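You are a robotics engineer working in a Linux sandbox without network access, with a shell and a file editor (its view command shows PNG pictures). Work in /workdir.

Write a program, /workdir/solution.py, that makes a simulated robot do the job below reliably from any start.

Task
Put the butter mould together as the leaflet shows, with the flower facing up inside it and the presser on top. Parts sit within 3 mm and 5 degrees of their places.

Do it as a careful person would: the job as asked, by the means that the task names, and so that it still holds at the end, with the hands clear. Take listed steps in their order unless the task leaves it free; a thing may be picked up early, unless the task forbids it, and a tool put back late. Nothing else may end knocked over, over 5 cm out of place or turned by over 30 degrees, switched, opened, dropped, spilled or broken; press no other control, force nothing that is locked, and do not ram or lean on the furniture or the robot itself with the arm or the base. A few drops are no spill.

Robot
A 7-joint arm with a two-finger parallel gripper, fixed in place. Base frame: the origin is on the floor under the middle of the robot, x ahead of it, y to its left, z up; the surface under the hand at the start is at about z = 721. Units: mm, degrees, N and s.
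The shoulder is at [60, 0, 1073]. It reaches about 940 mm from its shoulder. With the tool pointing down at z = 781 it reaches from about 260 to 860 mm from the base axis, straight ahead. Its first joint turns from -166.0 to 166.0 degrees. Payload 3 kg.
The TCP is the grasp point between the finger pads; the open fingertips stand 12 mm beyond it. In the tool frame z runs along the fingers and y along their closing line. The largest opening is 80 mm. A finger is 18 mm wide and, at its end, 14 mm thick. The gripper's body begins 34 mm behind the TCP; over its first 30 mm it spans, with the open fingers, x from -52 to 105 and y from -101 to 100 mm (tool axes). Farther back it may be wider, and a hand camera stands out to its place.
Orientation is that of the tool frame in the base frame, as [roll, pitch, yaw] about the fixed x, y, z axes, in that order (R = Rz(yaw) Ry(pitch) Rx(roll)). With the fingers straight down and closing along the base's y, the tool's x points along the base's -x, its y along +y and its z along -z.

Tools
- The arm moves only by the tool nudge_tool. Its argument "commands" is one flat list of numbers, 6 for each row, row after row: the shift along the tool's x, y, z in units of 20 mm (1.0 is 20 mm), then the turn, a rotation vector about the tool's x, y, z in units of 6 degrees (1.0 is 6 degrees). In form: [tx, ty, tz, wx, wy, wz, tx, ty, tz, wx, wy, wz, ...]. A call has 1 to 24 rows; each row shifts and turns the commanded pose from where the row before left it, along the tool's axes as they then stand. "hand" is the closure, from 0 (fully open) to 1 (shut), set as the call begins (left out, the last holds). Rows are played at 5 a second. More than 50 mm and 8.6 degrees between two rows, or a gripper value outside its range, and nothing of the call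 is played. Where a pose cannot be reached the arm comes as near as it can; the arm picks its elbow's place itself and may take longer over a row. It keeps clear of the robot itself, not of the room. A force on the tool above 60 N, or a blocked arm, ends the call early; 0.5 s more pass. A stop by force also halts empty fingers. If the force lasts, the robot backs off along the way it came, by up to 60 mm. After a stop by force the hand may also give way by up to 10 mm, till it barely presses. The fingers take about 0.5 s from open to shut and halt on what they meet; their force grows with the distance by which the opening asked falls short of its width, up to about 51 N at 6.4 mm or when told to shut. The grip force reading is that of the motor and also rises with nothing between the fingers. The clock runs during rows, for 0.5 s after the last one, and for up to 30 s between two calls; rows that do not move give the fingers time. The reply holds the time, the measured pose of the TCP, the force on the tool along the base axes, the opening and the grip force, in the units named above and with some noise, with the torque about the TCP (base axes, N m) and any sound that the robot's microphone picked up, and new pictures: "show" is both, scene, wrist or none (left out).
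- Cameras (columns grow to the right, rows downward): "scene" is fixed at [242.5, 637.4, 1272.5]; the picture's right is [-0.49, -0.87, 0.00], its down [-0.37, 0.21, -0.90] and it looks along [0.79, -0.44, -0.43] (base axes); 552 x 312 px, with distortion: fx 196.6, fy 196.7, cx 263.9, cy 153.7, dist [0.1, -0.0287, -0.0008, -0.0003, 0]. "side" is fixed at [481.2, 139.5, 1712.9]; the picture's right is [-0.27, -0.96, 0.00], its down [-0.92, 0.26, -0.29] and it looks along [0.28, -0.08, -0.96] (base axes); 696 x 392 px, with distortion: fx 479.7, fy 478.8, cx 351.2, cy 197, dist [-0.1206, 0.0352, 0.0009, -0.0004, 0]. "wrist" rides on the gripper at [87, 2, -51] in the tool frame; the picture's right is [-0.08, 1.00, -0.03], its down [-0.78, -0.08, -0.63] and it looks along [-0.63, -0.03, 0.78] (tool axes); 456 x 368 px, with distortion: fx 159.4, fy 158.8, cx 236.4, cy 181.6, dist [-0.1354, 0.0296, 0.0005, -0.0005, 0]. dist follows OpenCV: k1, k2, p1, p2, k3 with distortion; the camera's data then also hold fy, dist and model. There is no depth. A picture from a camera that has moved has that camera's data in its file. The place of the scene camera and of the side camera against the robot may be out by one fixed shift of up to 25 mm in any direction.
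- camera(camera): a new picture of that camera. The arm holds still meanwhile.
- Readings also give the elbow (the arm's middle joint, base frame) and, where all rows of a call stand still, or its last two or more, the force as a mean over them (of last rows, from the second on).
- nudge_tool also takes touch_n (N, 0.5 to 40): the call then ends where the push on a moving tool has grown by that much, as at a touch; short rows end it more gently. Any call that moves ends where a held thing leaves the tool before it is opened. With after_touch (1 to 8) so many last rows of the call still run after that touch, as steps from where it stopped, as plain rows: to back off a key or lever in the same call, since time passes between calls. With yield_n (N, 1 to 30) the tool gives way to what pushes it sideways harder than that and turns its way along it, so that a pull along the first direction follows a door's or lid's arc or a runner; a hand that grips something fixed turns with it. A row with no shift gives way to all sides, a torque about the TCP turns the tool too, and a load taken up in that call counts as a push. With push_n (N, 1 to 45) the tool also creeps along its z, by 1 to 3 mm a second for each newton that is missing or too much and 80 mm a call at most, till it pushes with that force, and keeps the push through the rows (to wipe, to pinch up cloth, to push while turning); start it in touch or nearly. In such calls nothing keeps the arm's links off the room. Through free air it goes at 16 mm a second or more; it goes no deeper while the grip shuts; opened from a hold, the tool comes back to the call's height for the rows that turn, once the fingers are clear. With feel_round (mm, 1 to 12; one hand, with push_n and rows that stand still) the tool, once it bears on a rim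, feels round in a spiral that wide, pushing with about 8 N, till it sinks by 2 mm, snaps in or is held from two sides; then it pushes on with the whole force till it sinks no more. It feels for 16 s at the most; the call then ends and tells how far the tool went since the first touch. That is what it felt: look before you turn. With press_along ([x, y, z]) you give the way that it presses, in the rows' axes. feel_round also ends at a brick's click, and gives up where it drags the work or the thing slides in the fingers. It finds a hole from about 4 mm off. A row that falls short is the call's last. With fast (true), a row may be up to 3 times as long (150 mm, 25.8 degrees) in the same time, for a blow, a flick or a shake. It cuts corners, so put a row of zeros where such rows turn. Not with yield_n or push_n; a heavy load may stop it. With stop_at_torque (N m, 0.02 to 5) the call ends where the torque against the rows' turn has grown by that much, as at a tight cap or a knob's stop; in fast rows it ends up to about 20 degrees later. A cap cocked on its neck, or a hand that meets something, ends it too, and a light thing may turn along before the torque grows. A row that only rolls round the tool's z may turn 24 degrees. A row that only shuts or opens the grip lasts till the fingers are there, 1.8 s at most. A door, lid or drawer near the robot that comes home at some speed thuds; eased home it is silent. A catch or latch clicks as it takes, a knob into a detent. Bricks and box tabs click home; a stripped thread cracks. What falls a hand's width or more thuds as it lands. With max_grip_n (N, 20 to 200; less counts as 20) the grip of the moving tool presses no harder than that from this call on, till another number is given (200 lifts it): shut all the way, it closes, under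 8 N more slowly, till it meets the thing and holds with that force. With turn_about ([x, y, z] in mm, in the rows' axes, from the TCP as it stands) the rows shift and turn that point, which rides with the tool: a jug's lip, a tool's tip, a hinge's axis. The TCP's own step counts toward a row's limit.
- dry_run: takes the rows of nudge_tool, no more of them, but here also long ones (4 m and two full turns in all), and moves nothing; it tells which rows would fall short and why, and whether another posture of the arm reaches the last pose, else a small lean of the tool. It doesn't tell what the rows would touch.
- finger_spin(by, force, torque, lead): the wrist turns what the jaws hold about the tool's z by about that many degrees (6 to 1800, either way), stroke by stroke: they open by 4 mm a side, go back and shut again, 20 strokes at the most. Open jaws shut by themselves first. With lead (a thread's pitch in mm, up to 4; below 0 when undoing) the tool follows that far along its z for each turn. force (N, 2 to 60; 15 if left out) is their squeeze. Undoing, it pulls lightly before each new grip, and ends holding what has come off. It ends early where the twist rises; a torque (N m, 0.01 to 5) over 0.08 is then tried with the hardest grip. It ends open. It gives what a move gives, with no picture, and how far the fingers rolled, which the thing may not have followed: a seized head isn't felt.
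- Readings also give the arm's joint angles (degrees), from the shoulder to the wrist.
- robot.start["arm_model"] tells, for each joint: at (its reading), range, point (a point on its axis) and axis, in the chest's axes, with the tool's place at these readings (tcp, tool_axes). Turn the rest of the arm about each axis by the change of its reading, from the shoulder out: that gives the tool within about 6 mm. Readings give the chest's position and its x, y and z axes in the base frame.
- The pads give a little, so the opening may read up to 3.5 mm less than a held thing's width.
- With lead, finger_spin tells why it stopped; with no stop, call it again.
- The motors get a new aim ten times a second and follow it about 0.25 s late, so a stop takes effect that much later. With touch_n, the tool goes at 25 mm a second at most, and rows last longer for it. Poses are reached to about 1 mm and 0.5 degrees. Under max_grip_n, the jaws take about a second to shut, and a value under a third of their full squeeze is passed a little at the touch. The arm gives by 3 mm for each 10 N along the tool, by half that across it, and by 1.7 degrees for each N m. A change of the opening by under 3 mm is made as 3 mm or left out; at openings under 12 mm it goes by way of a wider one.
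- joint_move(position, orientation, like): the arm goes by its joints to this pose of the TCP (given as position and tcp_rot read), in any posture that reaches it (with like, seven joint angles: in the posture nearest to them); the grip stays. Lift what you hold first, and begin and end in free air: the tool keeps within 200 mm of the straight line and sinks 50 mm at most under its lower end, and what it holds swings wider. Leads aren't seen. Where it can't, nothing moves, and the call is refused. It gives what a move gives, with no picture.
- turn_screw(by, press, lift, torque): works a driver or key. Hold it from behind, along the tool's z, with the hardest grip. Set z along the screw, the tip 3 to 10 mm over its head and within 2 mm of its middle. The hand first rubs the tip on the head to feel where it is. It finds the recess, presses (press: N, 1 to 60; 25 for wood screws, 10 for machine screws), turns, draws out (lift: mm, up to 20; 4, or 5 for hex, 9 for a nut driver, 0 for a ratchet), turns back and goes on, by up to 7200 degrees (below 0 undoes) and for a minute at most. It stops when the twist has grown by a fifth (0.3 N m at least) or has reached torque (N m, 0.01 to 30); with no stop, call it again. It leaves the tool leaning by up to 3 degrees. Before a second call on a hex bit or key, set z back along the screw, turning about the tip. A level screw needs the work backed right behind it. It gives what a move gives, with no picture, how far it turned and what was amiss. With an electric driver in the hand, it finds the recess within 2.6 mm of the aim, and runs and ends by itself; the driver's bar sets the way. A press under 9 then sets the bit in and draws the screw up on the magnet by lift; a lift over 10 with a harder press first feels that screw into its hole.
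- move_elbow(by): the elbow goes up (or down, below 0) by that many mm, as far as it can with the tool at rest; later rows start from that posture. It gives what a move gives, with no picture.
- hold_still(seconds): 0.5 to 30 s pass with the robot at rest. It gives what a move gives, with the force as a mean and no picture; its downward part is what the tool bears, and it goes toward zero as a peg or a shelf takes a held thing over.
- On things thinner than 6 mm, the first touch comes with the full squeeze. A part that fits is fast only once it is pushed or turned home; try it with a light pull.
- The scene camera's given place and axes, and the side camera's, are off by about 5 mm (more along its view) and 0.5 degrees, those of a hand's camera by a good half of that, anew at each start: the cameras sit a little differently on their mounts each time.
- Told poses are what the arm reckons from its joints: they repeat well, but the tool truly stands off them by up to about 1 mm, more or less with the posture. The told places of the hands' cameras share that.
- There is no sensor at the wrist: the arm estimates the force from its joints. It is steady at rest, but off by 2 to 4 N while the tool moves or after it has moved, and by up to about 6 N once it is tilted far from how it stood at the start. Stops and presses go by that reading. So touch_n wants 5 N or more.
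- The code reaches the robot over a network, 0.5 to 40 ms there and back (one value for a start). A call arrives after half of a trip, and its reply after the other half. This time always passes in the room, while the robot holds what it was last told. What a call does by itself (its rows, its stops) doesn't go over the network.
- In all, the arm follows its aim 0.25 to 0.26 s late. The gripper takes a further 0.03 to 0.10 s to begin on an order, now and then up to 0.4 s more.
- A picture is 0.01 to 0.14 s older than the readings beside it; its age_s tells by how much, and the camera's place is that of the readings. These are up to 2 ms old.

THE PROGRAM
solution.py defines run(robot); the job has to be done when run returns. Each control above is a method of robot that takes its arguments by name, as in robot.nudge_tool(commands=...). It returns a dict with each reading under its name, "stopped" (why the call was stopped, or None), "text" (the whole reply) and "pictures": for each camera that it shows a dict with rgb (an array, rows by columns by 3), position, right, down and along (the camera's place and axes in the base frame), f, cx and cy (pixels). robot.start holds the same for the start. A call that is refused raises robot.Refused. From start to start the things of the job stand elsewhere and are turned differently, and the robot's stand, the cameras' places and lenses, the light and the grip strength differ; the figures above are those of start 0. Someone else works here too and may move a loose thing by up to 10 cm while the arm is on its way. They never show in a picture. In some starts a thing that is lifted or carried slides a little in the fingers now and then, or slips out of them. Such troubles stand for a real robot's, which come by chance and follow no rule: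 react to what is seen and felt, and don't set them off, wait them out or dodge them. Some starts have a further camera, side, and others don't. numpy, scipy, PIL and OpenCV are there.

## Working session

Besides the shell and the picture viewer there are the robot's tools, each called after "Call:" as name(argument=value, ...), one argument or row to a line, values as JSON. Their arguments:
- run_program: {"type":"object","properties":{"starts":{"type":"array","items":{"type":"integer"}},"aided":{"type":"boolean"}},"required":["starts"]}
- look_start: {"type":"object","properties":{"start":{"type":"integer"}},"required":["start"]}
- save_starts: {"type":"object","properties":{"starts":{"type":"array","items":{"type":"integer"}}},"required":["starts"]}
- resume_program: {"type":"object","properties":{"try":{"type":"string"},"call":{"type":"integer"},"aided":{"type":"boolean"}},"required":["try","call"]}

Start 0 reads:
time: 0.0
position: [398.2, -206.3, 988.1]
tcp_rot: [180.0, -0.1, 180.0]
ft_force: [0.0, 0.0, 0.0]
wrist_torque: [0.0, 0.0, 0.0]
finger_gap: 80.0
gripper_force: 0.1
joint angles: [1.4, -23.1, -33.5, 152.3, -16.8, 48.5, -18.6]
elbow: [1.0, -47.0, 1390.9]
chest position: [-0.0, 0.2, 1072.7]
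chest axes: [[1.0, 0.0, 0.0], [0.0, 1.0, 0.0], [0.0, 0.0, 1.0]]
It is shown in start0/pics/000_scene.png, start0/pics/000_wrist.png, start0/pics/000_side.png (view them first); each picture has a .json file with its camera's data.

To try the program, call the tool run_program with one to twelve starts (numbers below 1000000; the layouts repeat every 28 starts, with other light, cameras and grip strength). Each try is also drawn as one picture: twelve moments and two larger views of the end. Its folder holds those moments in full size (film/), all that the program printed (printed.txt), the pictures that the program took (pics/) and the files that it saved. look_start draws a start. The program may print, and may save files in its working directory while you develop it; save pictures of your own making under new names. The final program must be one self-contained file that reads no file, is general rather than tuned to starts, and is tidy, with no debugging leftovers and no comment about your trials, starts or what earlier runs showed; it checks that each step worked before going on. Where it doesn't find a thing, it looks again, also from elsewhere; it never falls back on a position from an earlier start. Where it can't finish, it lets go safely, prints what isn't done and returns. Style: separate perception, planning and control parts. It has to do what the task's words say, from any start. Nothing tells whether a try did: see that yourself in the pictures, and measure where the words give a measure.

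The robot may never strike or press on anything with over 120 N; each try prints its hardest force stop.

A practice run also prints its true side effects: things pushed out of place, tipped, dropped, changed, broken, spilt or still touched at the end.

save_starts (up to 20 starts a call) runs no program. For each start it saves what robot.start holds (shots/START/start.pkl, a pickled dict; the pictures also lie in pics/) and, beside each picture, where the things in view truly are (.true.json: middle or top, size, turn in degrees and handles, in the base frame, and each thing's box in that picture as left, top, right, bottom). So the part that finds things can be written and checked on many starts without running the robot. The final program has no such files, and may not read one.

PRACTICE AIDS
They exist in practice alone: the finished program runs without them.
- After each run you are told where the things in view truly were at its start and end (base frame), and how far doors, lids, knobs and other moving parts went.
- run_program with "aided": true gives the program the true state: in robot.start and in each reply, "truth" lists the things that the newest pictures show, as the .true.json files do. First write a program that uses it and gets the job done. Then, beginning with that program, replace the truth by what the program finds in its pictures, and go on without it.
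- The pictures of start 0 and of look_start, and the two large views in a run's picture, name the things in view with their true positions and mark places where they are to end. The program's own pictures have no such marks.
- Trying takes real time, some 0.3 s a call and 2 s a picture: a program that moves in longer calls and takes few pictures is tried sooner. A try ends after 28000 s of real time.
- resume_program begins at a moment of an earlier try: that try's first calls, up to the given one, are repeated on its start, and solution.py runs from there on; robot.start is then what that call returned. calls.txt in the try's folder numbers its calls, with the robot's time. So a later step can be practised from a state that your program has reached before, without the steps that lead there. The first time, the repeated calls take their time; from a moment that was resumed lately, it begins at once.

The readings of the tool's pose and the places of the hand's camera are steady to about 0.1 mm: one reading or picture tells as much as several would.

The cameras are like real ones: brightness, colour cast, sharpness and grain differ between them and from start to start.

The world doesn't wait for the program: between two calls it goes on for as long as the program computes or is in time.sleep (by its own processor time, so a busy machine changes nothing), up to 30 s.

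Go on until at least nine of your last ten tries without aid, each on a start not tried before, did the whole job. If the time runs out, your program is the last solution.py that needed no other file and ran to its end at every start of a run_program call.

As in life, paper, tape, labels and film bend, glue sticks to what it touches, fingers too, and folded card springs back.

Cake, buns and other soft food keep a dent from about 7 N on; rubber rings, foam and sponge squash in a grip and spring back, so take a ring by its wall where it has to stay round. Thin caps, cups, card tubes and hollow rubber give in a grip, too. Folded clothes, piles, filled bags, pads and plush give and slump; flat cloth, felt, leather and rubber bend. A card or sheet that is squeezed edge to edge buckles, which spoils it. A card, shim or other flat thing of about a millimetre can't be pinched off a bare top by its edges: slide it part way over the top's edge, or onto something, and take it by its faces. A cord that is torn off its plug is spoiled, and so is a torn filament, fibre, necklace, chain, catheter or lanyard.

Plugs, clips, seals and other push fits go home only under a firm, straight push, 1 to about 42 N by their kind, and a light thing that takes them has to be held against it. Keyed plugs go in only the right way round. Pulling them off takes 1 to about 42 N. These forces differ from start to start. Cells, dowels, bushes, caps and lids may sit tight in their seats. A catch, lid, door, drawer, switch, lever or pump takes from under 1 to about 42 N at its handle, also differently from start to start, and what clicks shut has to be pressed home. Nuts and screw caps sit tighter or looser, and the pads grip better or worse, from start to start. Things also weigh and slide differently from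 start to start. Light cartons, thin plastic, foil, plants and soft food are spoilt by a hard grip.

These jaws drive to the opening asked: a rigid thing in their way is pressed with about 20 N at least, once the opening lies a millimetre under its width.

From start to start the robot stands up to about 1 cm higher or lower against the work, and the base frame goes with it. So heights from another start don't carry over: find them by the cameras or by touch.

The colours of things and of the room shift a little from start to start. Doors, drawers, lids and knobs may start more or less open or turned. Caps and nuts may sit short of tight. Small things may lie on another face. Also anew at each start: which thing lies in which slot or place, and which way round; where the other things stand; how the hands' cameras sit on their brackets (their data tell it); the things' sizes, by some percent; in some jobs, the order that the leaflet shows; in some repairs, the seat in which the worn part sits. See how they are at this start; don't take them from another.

```bash
cd /workdir; ls -laR . | head -50; cat start0/pics/*.json; nproc; python3 -c "import cv2, scipy, numpy; print(cv2.__version__, scipy.__version__, numpy.__version__)"
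```

```text
.:
total 16
drwxr-xr-x  4 agent agent 4096 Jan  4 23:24 .
drwxr-xr-x 22 root  root  4096 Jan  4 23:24 ..
drwxr-xr-x  2 agent agent 4096 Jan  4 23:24 pics
drwxr-xr-x  3 agent agent 4096 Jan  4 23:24 start0

./pics:
total 8
drwxr-xr-x 2 agent agent 4096 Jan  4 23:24 .
drwxr-xr-x 4 agent agent 4096 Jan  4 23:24 ..

./start0:
total 12
drwxr-xr-x 3 agent agent 4096 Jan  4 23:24 .
drwxr-xr-x 4 agent agent 4096 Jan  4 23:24 ..
drwxr-xr-x 2 agent agent 4096 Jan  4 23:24 pics

./start0/pics:
total 828
drwxr-xr-x 2 agent agent   4096 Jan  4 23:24 .
drwxr-xr-x 3 agent agent   4096 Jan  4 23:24 ..
-rw-r--r-- 1 agent agent    274 Jan  1  1970 000_scene.json
-rw-r--r-- 1 agent agent 242347 Jan  1  1970 000_scene.png
-rw-r--r-- 1 agent agent    276 Jan  1  1970 000_side.json
-rw-r--r-- 1 agent agent 358908 Jan  1  1970 000_side.png
-rw-r--r-- 1 agent agent    270 Jan  1  1970 000_wrist.json
-rw-r--r-- 1 agent agent 220995 Jan  1  1970 000_wrist.png
{"position": [242.5, 637.4, 1272.5], "right": [-0.4854, -0.8743, 0.0], "down": [-0.3748, 0.2081, -0.9034], "along": [0.7899, -0.4385, -0.4287], "f": 196.6, "cx": 263.9, "cy": 153.7, "fy": 196.7, "dist": [0.1, -0.0287, -0.0008, -0.0003, 0], "model": "radial", "age_s": 0.068}{"position": [481.2, 139.5, 1712.9], "right": [-0.2718, -0.9624, 0.0], "down": [-0.9218, 0.2603, -0.2874], "along": [0.2766, -0.0781, -0.9578], "f": 479.7, "cx": 351.2, "cy": 197.0, "fy": 478.8, "dist": [-0.1206, 0.0352, 0.0009, -0.0004, 0], "model": "radial", "age_s": 0.084}{"position": [311.5, -205.1, 1039.6], "right": [0.073, 0.997, 0.026], "down": [0.777, -0.0732, 0.6252], "along": [0.6253, -0.0254, -0.78], "f": 159.4, "cx": 236.4, "cy": 181.6, "fy": 158.8, "dist": [-0.1354, 0.0296, 0.0005, -0.0005, 0], "model": "radial", "age_s": 0.05}2
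4.12.0 1.16.1 2.3.5
```

View /workdir/start0/pics/000_scene.png

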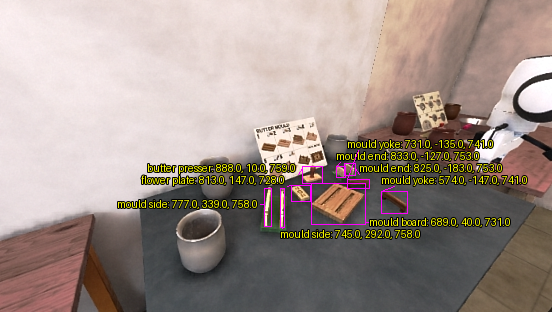

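View /workdir/start0/pics/000_wrist.png

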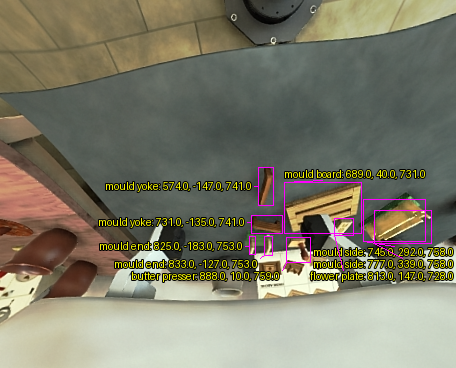

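View /workdir/start0/pics/000_side.png

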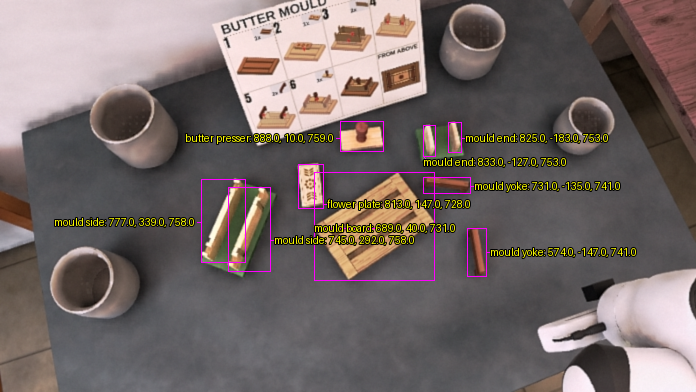

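Call:
save_starts(
  starts=[0,1,2,3,4,5,6,7,8,9,10,11,12,13,14,15,16,17,18,19],
)

```text
shots/0: start.pkl, pics/000_scene.true.json, pics/000_wrist.true.json, pics/000_side.true.json
shots/1: start.pkl, pics/000_scene.true.json, pics/000_wrist.true.json, pics/000_side.true.json
shots/2: start.pkl, pics/000_scene.true.json, pics/000_wrist.true.json, pics/000_side.true.json
shots/3: start.pkl, pics/000_scene.true.json, pics/000_wrist.true.json, pics/000_side.true.json
shots/4: start.pkl, pics/000_scene.true.json, pics/000_wrist.true.json, pics/000_side.true.json
shots/5: start.pkl, pics/000_scene.true.json, pics/000_wrist.true.json, pics/000_side.true.json
shots/6: start.pkl, pics/000_scene.true.json, pics/000_wrist.true.json, pics/000_side.true.json
shots/7: start.pkl, pics/000_scene.true.json, pics/000_wrist.true.json, pics/000_side.true.json
shots/8: start.pkl, pics/000_scene.true.json, pics/000_wrist.true.json, pics/000_side.true.json
shots/9: start.pkl, pics/000_scene.true.json, pics/000_wrist.true.json, pics/000_side.true.json
shots/10: start.pkl, pics/000_scene.true.json, pics/000_wrist.true.json, pics/000_side.true.json
shots/11: start.pkl, pics/000_scene.true.json, pics/000_wrist.true.json, pics/000_side.true.json
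shots/12: start.pkl, pics/000_scene.true.json, pics/000_wrist.true.json, pics/000_side.true.json
shots/13: start.pkl, pics/000_scene.true.json, pics/000_wrist.true.json, pics/000_side.true.json
shots/14: start.pkl, pics/000_scene.true.json, pics/000_wrist.true.json, pics/000_side.true.json
shots/15: start.pkl, pics/000_scene.true.json, pics/000_wrist.true.json, pics/000_side.true.json
shots/16: start.pkl, pics/000_scene.true.json, pics/000_wrist.true.json, pics/000_side.true.json
shots/17: start.pkl, pics/000_scene.true.json, pics/000_wrist.true.json, pics/000_side.true.json
shots/18: start.pkl, pics/000_scene.true.json, pics/000_wrist.true.json, pics/000_side.true.json
shots/19: start.pkl, pics/000_scene.true.json, pics/000_wrist.true.json, pics/000_side.true.json
```

```bash
cd /workdir; ls -R shots/0; cat shots/0/pics/000_side.true.json; python3 -c "
import pickle
d=pickle.load(open('shots/0/start.pkl','rb'))
for k,v in d.items():
    if k!='pictures': print(k,v)
for k,v in d['pictures'].items():
    print(k,{a:(b if a!='rgb' else b.shape) for a,b in v.items()})
"
```

```text
shots/0:
pics
start.pkl

shots/0/pics:
000_scene.json
000_scene.png
000_scene.true.json
000_side.json
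000_side.png
000_side.true.json
000_wrist.json
000_wrist.png
000_wrist.true.json
{"time_s": 0.0, "things": [{"name": "mould board", "centre": [689.0, 40.0, 731.0], "size": [216.0, 132.0, 21.0], "yaw": -72.0, "tilt": 0, "foot_top_z": [721.0, 742.0], "box": [314, 172, 434, 280]}, {"name": "mould side", "centre": [745.0, 292.0, 758.0], "size": [169.0, 11.0, 62.0], "yaw": 145.0, "tilt": 0, "foot_top_z": [727.0, 789.0], "box": [228, 187, 270, 271]}, {"name": "mould end", "centre": [833.0, -127.0, 753.0], "size": [9.0, 54.0, 53.0], "yaw": 82.0, "tilt": 0, "foot_top_z": [727.0, 779.0], "box": [423, 125, 435, 156]}, {"name": "mould yoke", "centre": [574.0, -147.0, 741.0], "size": [13.0, 96.0, 39.0], "yaw": -100.0, "tilt": 0, "foot_top_z": [721.0, 760.0], "box": [467, 228, 486, 276]}, {"name": "mould side", "centre": [777.0, 339.0, 758.0], "size": [169.0, 11.0, 62.0], "yaw": -35.0, "tilt": 0, "foot_top_z": [727.0, 789.0], "box": [201, 179, 245, 262]}, {"name": "mould end", "centre": [825.0, -183.0, 753.0], "size": [9.0, 54.0, 53.0], "yaw": 82.0, "tilt": 0, "foot_top_z": [727.0, 779.0], "box": [448, 122, 461, 152]}, {"name": "mould yoke", "centre": [731.0, -135.0, 741.0], "size": [13.0, 96.0, 39.0], "yaw": 157.0, "tilt": 0, "foot_top_z": [721.0, 760.0], "box": [423, 177, 470, 193]}, {"name": "flower plate", "centre": [813.0, 147.0, 728.0], "size": [92.0, 45.0, 15.0], "yaw": 172.0, "tilt": 0, "foot_top_z": [721.0, 736.0], "box": [298, 164, 323, 208]}, {"name": "butter presser", "centre": [888.0, 10.0, 759.0], "size": [92.0, 45.0, 77.0], "yaw": 82.0, "tilt": 0, "foot_top_z": [721.0, 798.0], "box": [340, 121, 383, 151]}]}stopped None
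text time: 0.0
position: [398.2, -206.3, 988.1]
tcp_rot: [180.0, -0.1, 180.0]
ft_force: [0.0, 0.0, 0.0]
wrist_torque: [0.0, 0.0, 0.0]
finger_gap: 80.0
gripper_force: 0.1
joint angles: [1.4, -23.1, -33.5, 152.3, -16.8, 48.5, -18.6]
elbow: [1.0, -47.0, 1390.9]
chest position: [-0.0, 0.2, 1072.7]
chest axes: [[1.0, 0.0, 0.0], [0.0, 1.0, 0.0], [0.0, 0.0, 1.0]]
time 0.0
position [398.2, -206.3, 988.1]
tcp_rot [180.0, -0.1, 180.0]
ft_force [0.0, 0.0, 0.0]
wrist_torque [0.0, 0.0, 0.0]
finger_gap 80.0
gripper_force 0.1
joint angles [1.4, -23.1, -33.5, 152.3, -16.8, 48.5, -18.6]
elbow [1.0, -47.0, 1390.9]
chest position [-0.0, 0.2, 1072.7]
chest axes [[1.0, 0.0, 0.0], [0.0, 1.0, 0.0], [0.0, 0.0, 1.0]]
arm_model {'at': [1.42, -23.05, -33.53, 152.3, -16.81, 48.54, -18.59], 'range': [[-164.0, 164.0], [-99.0, 99.0], [-164.0, 164.0], [6.0, 174.0], [-164.0, 164.0], [-33.0, 179.0], [-209.0, 119.0]], 'point': [[60.0, 0.0, 0.0], [60.0, 0.0, 0.0], [-63.7, -3.1, 290.8], [0.7, -47.0, 317.7], [315.1, -178.2, 122.2], [315.1, -178.2, 122.2], [398.4, -206.3, 15.1]], 'axis': [[0.0, 0.0, 1.0], [-0.0248, 0.9997, 0.0], [-0.3914, -0.0097, 0.9202], [0.4874, 0.846, 0.2163], [0.7093, -0.2392, -0.663], [0.3193, 0.9477, -0.0003], [-0.0012, 0.0001, -1.0]], 'slides': [False, False, False, False, False, False, False], 'tcp': [398.2, -206.3, -84.9], 'tool_axes': [[-1.0, 0.0006, 0.0012], [0.0006, 1.0, 0.0001], [-0.0012, 0.0001, -1.0]]}
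scene {'position': array([ 242.5,  637.4, 1272.5]), 'right': array([-0.4854, -0.8743,  0.    ]), 'down': array([-0.3748,  0.2081, -0.9034]), 'along': array([ 0.7899, -0.4385, -0.4287]), 'f': 196.6, 'cx': 263.9, 'cy': 153.7, 'fy': 196.7, 'dist': array([ 0.1   , -0.0287, -0.0008, -0.0003,  0.    ]), 'model': 'radial', 'age_s': 0.068, 'rgb': (312, 552, 3)}
wrist {'position': array([ 311.5, -205.1, 1039.6]), 'right': array([0.073, 0.997, 0.026]), 'down': array([ 0.777 , -0.0732,  0.6252]), 'along': array([ 0.6253, -0.0254, -0.78  ]), 'f': 159.4, 'cx': 236.4, 'cy': 181.6, 'fy': 158.8, 'dist': array([-0.1354,  0.0296,  0.0005, -0.0005,  0.    ]), 'model': 'radial', 'age_s': 0.05, 'rgb': (368, 456, 3)}
side {'position': array([ 481.2,  139.5, 1712.9]), 'right': array([-0.2718, -0.9624,  0.    ]), 'down': array([-0.9218,  0.2603, -0.2874]), 'along': array([ 0.2766, -0.0781, -0.9578]), 'f': 479.7, 'cx': 351.2, 'cy': 197.0, 'fy': 478.8, 'dist': array([-0.1206,  0.0352,  0.0009, -0.0004,  0.    ]), 'model': 'radial', 'age_s': 0.084, 'rgb': (392, 696, 3)}
```

Call:
save_starts(
  starts=[20,21,22,23,24,25,26,27,28,29,30,31,32,33,34,35,36,37,38,39],
)

```text
shots/20: start.pkl, pics/000_scene.true.json, pics/000_wrist.true.json, pics/000_side.true.json
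shots/21: start.pkl, pics/000_scene.true.json, pics/000_wrist.true.json, pics/000_side.true.json
shots/22: start.pkl, pics/000_scene.true.json, pics/000_wrist.true.json, pics/000_side.true.json
shots/23: start.pkl, pics/000_scene.true.json, pics/000_wrist.true.json, pics/000_side.true.json
shots/24: start.pkl, pics/000_scene.true.json, pics/000_wrist.true.json, pics/000_side.true.json
shots/25: start.pkl, pics/000_scene.true.json, pics/000_wrist.true.json, pics/000_side.true.json
shots/26: start.pkl, pics/000_scene.true.json, pics/000_wrist.true.json, pics/000_side.true.json
shots/27: start.pkl, pics/000_scene.true.json, pics/000_wrist.true.json, pics/000_side.true.json
shots/28: start.pkl, pics/000_scene.true.json, pics/000_wrist.true.json, pics/000_side.true.json
shots/29: start.pkl, pics/000_scene.true.json, pics/000_wrist.true.json, pics/000_side.true.json
shots/30: start.pkl, pics/000_scene.true.json, pics/000_wrist.true.json, pics/000_side.true.json
shots/31: start.pkl, pics/000_scene.true.json, pics/000_wrist.true.json, pics/000_side.true.json
shots/32: start.pkl, pics/000_scene.true.json, pics/000_wrist.true.json, pics/000_side.true.json
shots/33: start.pkl, pics/000_scene.true.json, pics/000_wrist.true.json, pics/000_side.true.json
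shots/34: start.pkl, pics/000_scene.true.json, pics/000_wrist.true.json, pics/000_side.true.json
shots/35: start.pkl, pics/000_scene.true.json, pics/000_wrist.true.json, pics/000_side.true.json
shots/36: start.pkl, pics/000_scene.true.json, pics/000_wrist.true.json, pics/000_side.true.json
shots/37: start.pkl, pics/000_scene.true.json, pics/000_wrist.true.json, pics/000_side.true.json
shots/38: start.pkl, pics/000_scene.true.json, pics/000_wrist.true.json, pics/000_side.true.json
shots/39: start.pkl, pics/000_scene.true.json, pics/000_wrist.true.json, pics/000_side.true.json
```

```bash
cd /workdir; mkdir -p v; cat > tr.py <<'E'
import json,glob,pickle,os
import numpy as np
def truth(s):
    out=[]
    for f in sorted(glob.glob(f'shots/{s}/pics/*.true.json')):
        for t in json.load(open(f))['things']:
            if not any(o['name']==t['name'] and o.get('centre')==t.get('centre') for o in out): out.append(t)
    return sorted(out,key=lambda t:t['name'])
def start(s): return pickle.load(open(f'shots/{s}/start.pkl','rb'))
if __name__=='__main__':
    for s in range(40):
        d=start(s)
        print(s,d['position'],d['tcp_rot'],{k:(v['rgb'].shape[:2],v['f']) for k,v in d['pictures'].items()})
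        for t in truth(s): print('    ',t['name'][-7:],t['centre'],t['size'],t['yaw'],t['tilt'],int(np.hypot(*t['centre'][:2])))
E
python3 tr.py | head -130
python3 -c "
import cv2,numpy as np
im=cv2.imread('shots/0/pics/000_side.png')
cv2.imwrite('v/a.png',cv2.resize(im[0:300,180:520],None,fx=4,fy=4,interpolation=cv2.INTER_CUBIC))
"
```

```text
0 [398.2, -206.3, 988.1] [180.0, -0.1, 180.0] {'scene': ((312, 552), 196.6), 'wrist': ((368, 456), 159.4), 'side': ((392, 696), 479.7)}
     presser [888.0, 10.0, 759.0] [92.0, 45.0, 77.0] 82.0 0 888
     r plate [813.0, 147.0, 728.0] [92.0, 45.0, 15.0] 172.0 0 826
     d board [689.0, 40.0, 731.0] [216.0, 132.0, 21.0] -72.0 0 690
     uld end [833.0, -127.0, 753.0] [9.0, 54.0, 53.0] 82.0 0 842
     uld end [825.0, -183.0, 753.0] [9.0, 54.0, 53.0] 82.0 0 845
     ld side [745.0, 292.0, 758.0] [169.0, 11.0, 62.0] 145.0 0 800
     ld side [777.0, 339.0, 758.0] [169.0, 11.0, 62.0] -35.0 0 847
     ld yoke [574.0, -147.0, 741.0] [13.0, 96.0, 39.0] -100.0 0 592
     ld yoke [731.0, -135.0, 741.0] [13.0, 96.0, 39.0] 157.0 0 743
1 [400.1, -275.0, 1052.4] [-180.0, 0.0, -180.0] {'scene': ((312, 552), 190.7), 'wrist': ((368, 456), 167.4), 'side': ((392, 696), 397.7)}
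     presser [861.0, 182.0, 750.0] [91.0, 45.0, 77.0] 162.0 0 880
     r plate [531.0, 126.0, 719.0] [91.0, 45.0, 15.0] 82.0 0 545
     d board [673.0, 125.0, 722.0] [215.0, 131.0, 21.0] -104.0 0 684
     uld end [698.0, -113.0, 743.0] [9.0, 54.0, 52.0] 104.0 0 707
     uld end [711.0, -168.0, 743.0] [9.0, 54.0, 52.0] 104.0 0 730
     ld side [726.0, 275.0, 748.0] [168.0, 11.0, 62.0] 163.0 0 776
     ld side [743.0, 329.0, 748.0] [168.0, 11.0, 62.0] -17.0 0 812
     ld yoke [733.0, -261.0, 731.0] [13.0, 95.0, 39.0] 100.0 0 778
     ld yoke [531.0, -57.0, 731.0] [13.0, 95.0, 39.0] -21.0 0 534
2 [384.0, -155.2, 1041.7] [180.0, 0.0, 179.9] {'scene': ((312, 552), 239.6), 'wrist': ((368, 456), 157.9), 'side': ((392, 696), 411.3)}
     presser [820.0, 65.0, 763.0] [91.0, 44.0, 76.0] 84.0 0 822
     r plate [889.0, 164.0, 733.0] [91.0, 44.0, 15.0] 111.0 0 904
     d board [665.0, 139.0, 735.0] [213.0, 130.0, 20.0] -80.0 0 679
     uld end [835.0, -54.0, 757.0] [9.0, 54.0, 52.0] 91.0 0 836
     uld end [836.0, -110.0, 757.0] [9.0, 54.0, 52.0] 91.0 0 843
     ld side [729.0, 334.0, 761.0] [167.0, 11.0, 61.0] -167.0 0 801
     ld side [717.0, 388.0, 761.0] [167.0, 11.0, 61.0] 13.0 0 815
     ld yoke [827.0, 212.0, 745.0] [13.0, 95.0, 39.0] 167.0 0 853
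     ld yoke [687.0, -36.0, 745.0] [13.0, 95.0, 39.0] -176.0 0 687
3 [473.9, -101.2, 983.7] [-179.9, -0.1, -179.9] {'scene': ((312, 552), 223.9), 'wrist': ((368, 456), 185.2), 'side': ((392, 696), 497.4)}
     presser [859.0, 84.0, 766.0] [93.0, 46.0, 78.0] 175.0 0 863
     r plate [847.0, 247.0, 735.0] [93.0, 46.0, 15.0] 144.0 0 882
     d board [573.0, 88.0, 738.0] [218.0, 133.0, 21.0] -172.0 0 579
     uld end [822.0, -75.0, 760.0] [9.0, 55.0, 53.0] 125.0 0 825
     uld end [855.0, -121.0, 760.0] [9.0, 55.0, 53.0] 126.0 0 863
     ld side [655.0, 250.0, 764.0] [171.0, 11.0, 63.0] 176.0 0 701
     ld side [659.0, 307.0, 764.0] [171.0, 11.0, 63.0] -4.0 0 727
     ld yoke [706.0, -38.0, 747.0] [13.0, 97.0, 40.0] -79.0 0 707
     ld yoke [498.0, -101.0, 747.0] [13.0, 97.0, 40.0] 87.0 0 508
     g stand [839.0, -98.0, 736.0] [95.0, 76.0, 17.0] -55.0 0 844
     r crock [706.0, -416.0, 778.0] [109.0, 104.0, 101.0] -74.0 0 819
4 [398.0, 131.5, 988.5] [180.0, 0.0, -180.0] {'scene': ((312, 552), 198.2), 'wrist': ((368, 456), 174.4), 'side': ((392, 696), 398.0)}
     presser [594.0, -184.0, 749.0] [91.0, 45.0, 76.0] -60.0 0 621
     r plate [862.0, 88.0, 719.0] [91.0, 45.0, 15.0] 7.0 0 866
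     g stand [637.0, 313.0, 720.0] [186.0, 93.0, 17.0] 24.0 0 709
     d board [715.0, 89.0, 722.0] [214.0, 130.0, 20.0] -68.0 0 720
     uld end [811.0, -78.0, 743.0] [9.0, 54.0, 52.0] 95.0 0 814
     uld end [815.0, -134.0, 743.0] [9.0, 54.0, 52.0] 95.0 0 825
     ld side [649.0, 287.0, 748.0] [168.0, 11.0, 61.0] -156.0 0 709
     ld side [626.0, 338.0, 748.0] [168.0, 11.0, 61.0] 24.0 0 711
     ld yoke [841.0, 246.0, 731.0] [13.0, 95.0, 39.0] -108.0 0 876
     ld yoke [543.0, 77.0, 731.0] [13.0, 95.0, 39.0] -27.0 0 548
5 [421.6, -240.4, 982.1] [-180.0, 0.0, 180.0] {'scene': ((312, 552), 184.8), 'wrist': ((368, 456), 140.3), 'side': ((392, 696), 368.0)}
     presser [730.0, -350.0, 752.0] [93.0, 46.0, 78.0] -139.0 0 809
     r plate [778.0, 303.0, 721.0] [93.0, 46.0, 15.0] -156.0 0 834
     d board [559.0, -49.0, 724.0] [219.0, 133.0, 21.0] 166.0 0 561
     uld end [752.0, -163.0, 746.0] [10.0, 55.0, 53.0] 78.0 0 769
     uld end [739.0, -219.0, 746.0] [10.0, 55.0, 53.0] 78.0 0 770
     ld side [581.0, 167.0, 750.0] [172.0, 11.0, 63.0] 180.0 0 604
     ld side [581.0, 224.0, 750.0] [172.0, 11.0, 63.0] 0.0 0 622
     ld yoke [773.0, 43.0, 733.0] [13.0, 97.0, 40.0] -81.0 0 774
     ld yoke [823.0, -173.0, 733.0] [13.0, 97.0, 40.0] 8.0 0 840
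     g stand [745.0, -191.0, 722.0] [95.0, 76.0, 17.0] -102.0 0 769
     r crock [671.0, -536.0, 763.0] [108.0, 102.0, 100.0] -86.0 0 858
6 [459.1, -127.3, 1063.8] [180.0, 0.0, 179.9] {'scene': ((312, 552), 182.8), 'wrist': ((368, 456), 171.0), 'side': ((392, 696), 359.7)}
     presser [753.0, 326.0, 769.0] [96.0, 47.0, 80.0] 86.0 0 820
     r plate [827.0, 426.0, 737.0] [96.0, 47.0, 16.0] -108.0 0 930
     d board [555.0, 349.0, 740.0] [225.0, 137.0, 22.0] -158.0 0 655
     uld end [816.0, 214.0, 762.0] [10.0, 57.0, 55.0] 69.0 0 843
     uld end [796.0, 159.0, 762.0] [10.0, 57.0, 55.0] 69.0 0 811
     ld side [609.0, 541.0, 767.0] [176.0, 12.0, 65.0] -137.0 0 814
     ld side [569.0, 584.0, 767.0] [176.0, 12.0, 65.0] 43.0 0 815
     ld yoke [589.0, 222.0, 749.0] [14.0, 100.0, 41.0] -92.0 0 629
     ld yoke [530.0, 156.0, 749.0] [14.0, 100.0, 41.0] 84.0 0 552
     r crock [658.0, -140.0, 776.0] [102.0, 97.0, 94.0] -115.0 0 672
7 [309.2, 340.0, 978.8] [-179.9, 0.0, 180.0] {'scene': ((312, 552), 221.5), 'wrist': ((368, 456), 150.4), 'side': ((392, 696), 385.3)}
     presser [654.0, 511.0, 761.0] [91.0, 44.0, 76.0] 55.0 0 829
     r plate [548.0, 594.0, 731.0] [91.0, 44.0, 15.0] -57.0 0 808
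     g stand [393.0, 671.0, 732.0] [185.0, 92.0, 17.0] 69.0 0 777
     d board [502.0, 413.0, 734.0] [213.0, 129.0, 20.0] -31.0 0 650
     uld end [749.0, 447.0, 755.0] [9.0, 54.0, 52.0] 115.0 0 872
     uld end [772.0, 397.0, 755.0] [9.0, 54.0, 52.0] 116.0 0 868
     ld side [419.0, 661.0, 760.0] [166.0, 11.0, 61.0] -111.0 0 782
     ld side [367.0, 681.0, 760.0] [166.0, 11.0, 61.0] 69.0 0 773
     ld yoke [661.0, 171.0, 743.0] [13.0, 94.0, 39.0] 153.0 0 682
     ld yoke [464.0, 204.0, 743.0] [13.0, 94.0, 39.0] -154.0 0 506
8 [447.4, 152.0, 1020.8] [-179.9, 0.0, 180.0] {'scene': ((312, 552), 222.4), 'wrist': ((368, 456), 159.0), 'side': ((392, 696), 379.2)}
     presser [763.0, 519.0, 769.0] [96.0, 47.0, 80.0] 91.0 0 922
     r plate [627.0, 590.0, 736.0] [96.0, 47.0, 16.0] 65.0 0 860
     d board [474.0, 382.0, 739.0] [225.0, 137.0, 21.0] -80.0 0 608
     uld end [731.0, 359.0, 762.0] [10.0, 57.0, 55.0] 152.0 0 814
     uld end [782.0, 332.0, 762.0] [10.0, 57.0, 55.0] 152.0 0 849
     ld side [471.0, 625.0, 767.0] [176.0, 12.0, 64.0] -138.0 0 782
     ld side [432.0, 669.0, 767.0] [176.0, 12.0, 64.0] 42.0 0 796
     ld yoke [791.0, 153.0, 749.0] [14.0, 100.0, 41.0] -49.0 0 805
     ld yoke [717.0, 201.0, 749.0] [14.0, 100.0, 41.0] 110.0 0 744
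9 [475.6, 93.5, 1038.1] [-179.9, -0.1, -179.9] {'scene': ((312, 552), 162.5), 'wrist': ((368, 456), 156.9), 'side': ((392, 696), 377.9)}
     presser [576.0, 208.0, 768.0] [98.0, 48.0, 82.0] 40.0 0 612
     r plate [224.0, 751.0, 735.0] [98.0, 48.0, 16.0] -20.0 0 783
     d board [497.0, 539.0, 738.0] [229.0, 139.0, 22.0] 2.0 0 733
     uld end [685.0, 494.0, 761.0] [10.0, 58.0, 56.0] 115.0 0 844
     uld end [710.0, 440.0, 761.0] [10.0, 58.0, 56.0] 115.0 0 835
     ld side [400.0, 661.0, 766.0] [179.0, 12.0, 66.0] -147.0 0 772
     ld side [367.0, 711.0, 766.0] [179.0, 12.0, 66.0] 33.0 0 800
     ld yoke [570.0, 325.0, 748.0] [14.0, 102.0, 42.0] 173.0 0 656
     ld yoke [799.0, 305.0, 748.0] [14.0, 102.0, 42.0] 61.0 0 855
10 [437.3, 349.6, 966.6] [180.0, 0.1, 179.9] {'scene': ((312, 552), 201.8), 'wrist': ((368, 456), 156.8), 'side': ((392, 696), 420.9)}
     presser [755.0, 77.0, 762.0] [95.0, 46.0, 79.0] -178.0 0 758
     r plate [756.0, 180.0, 730.0] [95.0, 46.0, 15.0] -135.0 0 777
     g stand [615.0, 336.0, 731.0] [193.0, 96.0, 17.0] 3.0 0 700
     d board [570.0, 112.0, 733.0] [222.0, 135.0, 21.0] -170.0 0 580
     uld end [754.0, -37.0, 755.0] [10.0, 56.0, 54.0] 114.0 0 754
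     uld end [777.0, -90.0, 755.0] [10.0, 56.0, 54.0] 114.0 0 782
     ld side [617.0, 307.0, 760.0] [174.0, 12.0, 64.0] -177.0 0 689
     ld side [614.0, 365.0, 760.0] [174.0, 12.0, 64.0] 3.0 0 714
     ld yoke [587.0, -53.0, 742.0] [14.0, 98.0, 41.0] -174.0 0 589
     ld yoke [836.0, 34.0, 742.0] [14.0, 98.0, 41.0] -167.0 0 836
     r crock [670.0, 612.0, 783.0] [124.0, 118.0, 122.0] -101.0 0 907
11 [382.0, 89.5, 1069.1] [-180.0, 0.0, -179.9] {'scene': ((312, 552), 210.7), 'wrist': ((368, 456), 167.0), 'side': ((392, 696), 399.9)}
     presser [771.0, 73.0, 761.0] [95.0, 47.0, 80.0] -35.0 0 774
     r plate [829.0, 255.0, 729.0] [95.0, 47.0, 16.0] -105.0 0 867
     d board [570.0, 167.0, 732.0] [223.0, 136.0, 21.0] 116.0 0 593
     uld end [681.0, -17.0, 754.0] [10.0, 56.0, 54.0] 121.0 0 681
     uld end [712.0, -67.0, 754.0] [10.0, 56.0, 54.0] 121.0 0 715
     ld side [673.0, 385.0, 759.0] [175.0, 12.0, 64.0] 173.0 0 775
     ld side [680.0, 443.0, 759.0] [175.0, 12.0, 64.0] -7.0 0 811
     ld yoke [734.0, 271.0, 742.0] [14.0, 99.0, 41.0] 137.0 0 782
     ld yoke [559.0, -102.0, 742.0] [14.0, 99.0, 41.0] 47.0 0 568
12 [456.3, 59.6, 1047.6] [180.0, 0.0, -179.9] {'scene': ((312, 552), 244.2), 'wrist': ((368, 456), 166.9), 'side': ((392, 696), 431.8)}Traceback (most recent call last):
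  File "/workdir/tr.py", line 14, in <module>
    for t in truth(s): print('    ',t['name'][-7:],t['centre'],t['size'],t['yaw'],t['tilt'],int(np.hypot(*t['centre'][:2])))
                       ~~~~~^^^^^^^^^^^^^^^^^^^^^^^^^^^^^^^^^^^^^^^^^^^^^^^^^^^^^^^^^^^^^^^^^^^^^^^^^^^^^^^^^^^^^^^^^^^^^^^^
BrokenPipeError: [Errno 32] Broken pipe
```

View /workdir/v/a.png

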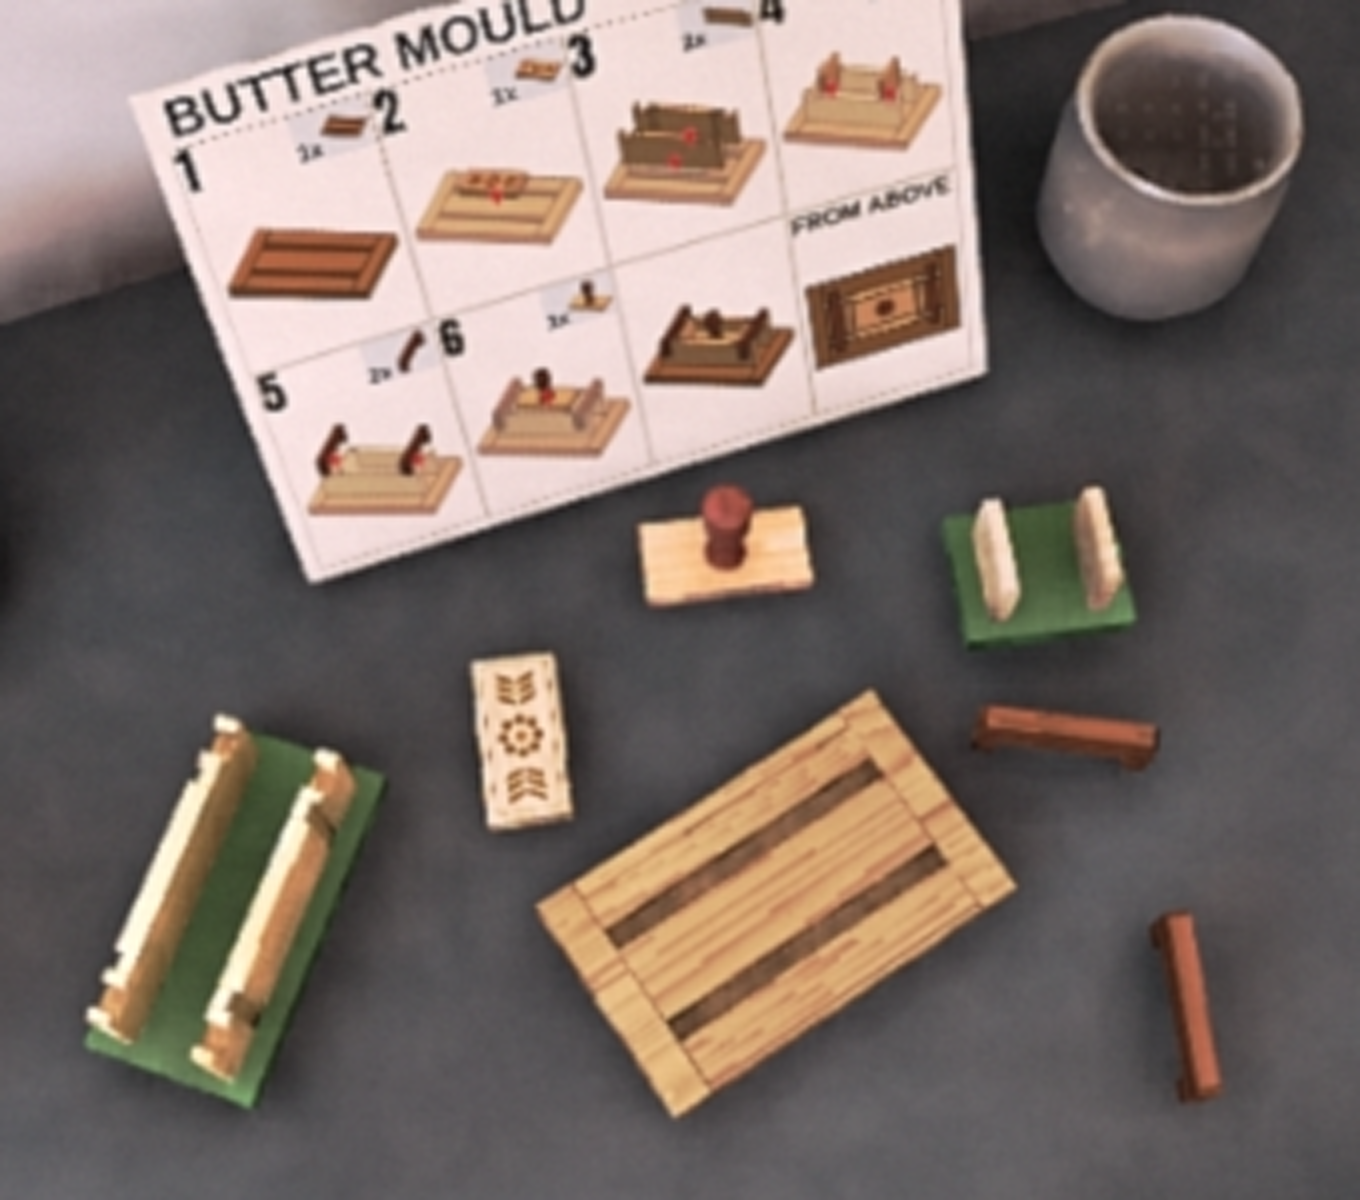

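```bash
cd /workdir; python3 -c "
import cv2,numpy as np
for k in range(3):
    ims=[cv2.imread(f'shots/{s}/pics/000_side.png') for s in range(1+k*9,10+k*9)]
    cv2.imwrite(f'v/s{k}.png',np.vstack([np.hstack(ims[i*3:i*3+3]) for i in range(3)]))
"; python3 tr.py | grep -v '^   ' ; python3 tr.py | grep plate
```

```text
0 [398.2, -206.3, 988.1] [180.0, -0.1, 180.0] {'scene': ((312, 552), 196.6), 'wrist': ((368, 456), 159.4), 'side': ((392, 696), 479.7)}
1 [400.1, -275.0, 1052.4] [-180.0, 0.0, -180.0] {'scene': ((312, 552), 190.7), 'wrist': ((368, 456), 167.4), 'side': ((392, 696), 397.7)}
2 [384.0, -155.2, 1041.7] [180.0, 0.0, 179.9] {'scene': ((312, 552), 239.6), 'wrist': ((368, 456), 157.9), 'side': ((392, 696), 411.3)}
3 [473.9, -101.2, 983.7] [-179.9, -0.1, -179.9] {'scene': ((312, 552), 223.9), 'wrist': ((368, 456), 185.2), 'side': ((392, 696), 497.4)}
4 [398.0, 131.5, 988.5] [180.0, 0.0, -180.0] {'scene': ((312, 552), 198.2), 'wrist': ((368, 456), 174.4), 'side': ((392, 696), 398.0)}
5 [421.6, -240.4, 982.1] [-180.0, 0.0, 180.0] {'scene': ((312, 552), 184.8), 'wrist': ((368, 456), 140.3), 'side': ((392, 696), 368.0)}
6 [459.1, -127.3, 1063.8] [180.0, 0.0, 179.9] {'scene': ((312, 552), 182.8), 'wrist': ((368, 456), 171.0), 'side': ((392, 696), 359.7)}
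7 [309.2, 340.0, 978.8] [-179.9, 0.0, 180.0] {'scene': ((312, 552), 221.5), 'wrist': ((368, 456), 150.4), 'side': ((392, 696), 385.3)}
8 [447.4, 152.0, 1020.8] [-179.9, 0.0, 180.0] {'scene': ((312, 552), 222.4), 'wrist': ((368, 456), 159.0), 'side': ((392, 696), 379.2)}
9 [475.6, 93.5, 1038.1] [-179.9, -0.1, -179.9] {'scene': ((312, 552), 162.5), 'wrist': ((368, 456), 156.9), 'side': ((392, 696), 377.9)}
10 [437.3, 349.6, 966.6] [180.0, 0.1, 179.9] {'scene': ((312, 552), 201.8), 'wrist': ((368, 456), 156.8), 'side': ((392, 696), 420.9)}
11 [382.0, 89.5, 1069.1] [-180.0, 0.0, -179.9] {'scene': ((312, 552), 210.7), 'wrist': ((368, 456), 167.0), 'side': ((392, 696), 399.9)}
12 [456.3, 59.6, 1047.6] [180.0, 0.0, -179.9] {'scene': ((312, 552), 244.2), 'wrist': ((368, 456), 166.9), 'side': ((392, 696), 431.8)}
13 [405.7, -159.3, 1039.7] [180.0, 0.0, 180.0] {'scene': ((312, 552), 204.3), 'wrist': ((368, 456), 174.9), 'side': ((392, 696), 445.5)}
14 [328.1, 402.7, 1058.2] [180.0, -0.1, 179.9] {'scene': ((312, 552), 183.0), 'wrist': ((368, 456), 215.3), 'side': ((392, 696), 404.3)}
15 [335.2, 423.6, 982.9] [180.0, 0.0, -179.9] {'scene': ((312, 552), 256.1), 'wrist': ((368, 456), 167.8), 'side': ((392, 696), 413.3)}
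16 [422.5, 238.5, 1027.4] [180.0, 0.0, 180.0] {'scene': ((312, 552), 223.6), 'wrist': ((368, 456), 180.0), 'side': ((392, 696), 408.3)}
17 [460.7, -100.6, 955.8] [180.0, -0.1, -180.0] {'scene': ((312, 552), 230.2), 'wrist': ((368, 456), 170.2), 'side': ((392, 696), 325.3)}
18 [518.7, -102.4, 1018.1] [180.0, 0.0, -180.0] {'scene': ((312, 552), 245.0), 'wrist': ((368, 456), 179.4), 'side': ((392, 696), 381.5)}
19 [392.1, 285.8, 996.5] [180.0, 0.0, -180.0] {'scene': ((312, 552), 198.8), 'wrist': ((368, 456), 177.0), 'side': ((392, 696), 487.6)}
20 [354.2, 331.5, 1041.1] [-180.0, 0.0, -180.0] {'scene': ((312, 552), 251.2), 'wrist': ((368, 456), 176.8), 'side': ((392, 696), 333.7)}
21 [337.7, -201.4, 1064.9] [180.0, 0.1, 180.0] {'scene': ((312, 552), 184.7), 'wrist': ((368, 456), 257.2), 'side': ((392, 696), 376.5)}
22 [468.4, 126.6, 988.9] [180.0, 0.0, 180.0] {'scene': ((312, 552), 230.9), 'wrist': ((368, 456), 160.0), 'side': ((392, 696), 353.8)}
23 [437.5, 209.5, 1032.8] [-180.0, 0.0, -180.0] {'scene': ((312, 552), 217.9), 'wrist': ((368, 456), 281.6), 'side': ((392, 696), 432.4)}
24 [428.3, -65.2, 960.9] [-180.0, 0.0, 180.0] {'scene': ((312, 552), 189.3), 'wrist': ((368, 456), 171.1), 'side': ((392, 696), 350.5)}
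25 [429.7, -133.6, 990.3] [-180.0, 0.0, 180.0] {'scene': ((312, 552), 216.0), 'wrist': ((368, 456), 165.9), 'side': ((392, 696), 451.5)}
26 [451.1, -1.7, 1038.8] [-180.0, 0.0, 179.9] {'scene': ((312, 552), 203.3), 'wrist': ((368, 456), 172.2), 'side': ((392, 696), 435.3)}
27 [466.5, 273.8, 1006.6] [-180.0, 0.1, 180.0] {'scene': ((312, 552), 216.5), 'wrist': ((368, 456), 168.9), 'side': ((392, 696), 349.5)}
28 [430.2, -223.8, 1031.0] [180.0, 0.0, 180.0] {'scene': ((312, 552), 171.9), 'wrist': ((368, 456), 188.5), 'side': ((392, 696), 512.5)}
29 [370.1, -137.6, 1000.9] [180.0, 0.0, 180.0] {'scene': ((312, 552), 207.0), 'wrist': ((368, 456), 158.1), 'side': ((392, 696), 417.7)}
30 [405.1, -303.6, 1066.1] [179.9, 0.1, 179.9] {'scene': ((312, 552), 171.3), 'wrist': ((368, 456), 176.0), 'side': ((392, 696), 491.6)}
31 [438.4, 108.5, 1002.2] [-180.0, 0.0, -179.9] {'scene': ((312, 552), 261.8), 'wrist': ((368, 456), 186.4), 'side': ((392, 696), 375.2)}
32 [418.9, -111.1, 976.6] [-180.0, 0.0, -179.9] {'scene': ((312, 552), 243.9), 'wrist': ((368, 456), 146.1), 'side': ((392, 696), 366.8)}
33 [280.8, -342.0, 1032.5] [180.0, 0.0, 180.0] {'scene': ((312, 552), 222.9), 'wrist': ((368, 456), 192.7), 'side': ((392, 696), 439.6)}
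34 [262.5, 456.4, 995.9] [-180.0, 0.0, 179.9] {'scene': ((312, 552), 213.6), 'wrist': ((368, 456), 176.6), 'side': ((392, 696), 387.3)}
35 [216.2, 351.8, 983.7] [-180.0, 0.0, 180.0] {'scene': ((312, 552), 236.6), 'wrist': ((368, 456), 184.9), 'side': ((392, 696), 391.7)}
36 [302.4, 422.0, 973.9] [-180.0, 0.0, -180.0] {'scene': ((312, 552), 193.4), 'wrist': ((368, 456), 162.7), 'side': ((392, 696), 409.6)}
37 [148.7, 414.0, 1059.5] [180.0, 0.0, 179.9] {'scene': ((312, 552), 208.5), 'wrist': ((368, 456), 180.2), 'side': ((392, 696), 371.9)}
38 [339.6, -236.9, 1045.5] [-180.0, -0.1, -180.0] {'scene': ((312, 552), 181.1), 'wrist': ((368, 456), 158.8), 'side': ((392, 696), 398.0)}
39 [360.3, 428.9, 1056.4] [-180.0, 0.1, 180.0] {'scene': ((312, 552), 250.2), 'wrist': ((368, 456), 155.3), 'side': ((392, 696), 394.0)}
     r plate [813.0, 147.0, 728.0] [92.0, 45.0, 15.0] 172.0 0 826
     r plate [531.0, 126.0, 719.0] [91.0, 45.0, 15.0] 82.0 0 545
     r plate [889.0, 164.0, 733.0] [91.0, 44.0, 15.0] 111.0 0 904
     r plate [847.0, 247.0, 735.0] [93.0, 46.0, 15.0] 144.0 0 882
     r plate [862.0, 88.0, 719.0] [91.0, 45.0, 15.0] 7.0 0 866
     r plate [778.0, 303.0, 721.0] [93.0, 46.0, 15.0] -156.0 0 834
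     r plate [827.0, 426.0, 737.0] [96.0, 47.0, 16.0] -108.0 0 930
     r plate [548.0, 594.0, 731.0] [91.0, 44.0, 15.0] -57.0 0 808
     r plate [627.0, 590.0, 736.0] [96.0, 47.0, 16.0] 65.0 0 860
     r plate [224.0, 751.0, 735.0] [98.0, 48.0, 16.0] -20.0 0 783
     r plate [756.0, 180.0, 730.0] [95.0, 46.0, 15.0] -135.0 0 777
     r plate [829.0, 255.0, 729.0] [95.0, 47.0, 16.0] -105.0 0 867
     r plate [886.0, 135.0, 734.0] [93.0, 45.0, 15.0] -62.0 0 896
     r plate [779.0, -281.0, 719.0] [94.0, 46.0, 15.0] -108.0 0 828
     r plate [830.0, 241.0, 722.0] [91.0, 44.0, 15.0] -126.0 0 864
     r plate [791.0, 359.0, 723.0] [96.0, 47.0, 16.0] -96.0 0 868
     r plate [798.0, 131.0, 722.0] [98.0, 48.0, 16.0] -11.0 0 808
     r plate [837.0, 148.0, 720.0] [95.0, 47.0, 16.0] 170.0 0 849
     r plate [826.0, 188.0, 729.0] [92.0, 45.0, 15.0] -177.0 0 847
     r plate [794.0, 201.0, 734.0] [95.0, 46.0, 15.0] -90.0 0 819
     r plate [634.0, -96.0, 725.0] [98.0, 48.0, 16.0] 166.0 0 641
     r plate [854.0, 51.0, 735.0] [94.0, 46.0, 15.0] 56.0 0 855
     r plate [783.0, 160.0, 727.0] [98.0, 48.0, 16.0] -110.0 0 799
     r plate [722.0, 411.0, 727.0] [97.0, 48.0, 16.0] -62.0 0 830
     r plate [781.0, 254.0, 721.0] [93.0, 46.0, 15.0] -143.0 0 821
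     r plate [717.0, 501.0, 733.0] [95.0, 47.0, 16.0] -158.0 0 874
     r plate [787.0, 319.0, 722.0] [91.0, 45.0, 15.0] -13.0 0 849
     r plate [846.0, 215.0, 719.0] [95.0, 47.0, 16.0] 95.0 0 872
     r plate [813.0, 147.0, 728.0] [92.0, 45.0, 15.0] 172.0 0 826
     r plate [531.0, 126.0, 719.0] [91.0, 45.0, 15.0] 82.0 0 545
     r plate [889.0, 164.0, 733.0] [91.0, 44.0, 15.0] 111.0 0 904
     r plate [847.0, 247.0, 735.0] [93.0, 46.0, 15.0] 144.0 0 882
     r plate [862.0, 88.0, 719.0] [91.0, 45.0, 15.0] 7.0 0 866
     r plate [778.0, 303.0, 721.0] [93.0, 46.0, 15.0] -156.0 0 834
     r plate [827.0, 426.0, 737.0] [96.0, 47.0, 16.0] -108.0 0 930
     r plate [548.0, 594.0, 731.0] [91.0, 44.0, 15.0] -57.0 0 808
     r plate [627.0, 591.0, 736.0] [96.0, 47.0, 16.0] 65.0 0 861
     r plate [224.0, 751.0, 735.0] [98.0, 48.0, 16.0] -20.0 0 783
     r plate [756.0, 180.0, 730.0] [95.0, 46.0, 15.0] -135.0 0 777
     r plate [829.0, 254.0, 729.0] [95.0, 47.0, 16.0] -105.0 0 867
```

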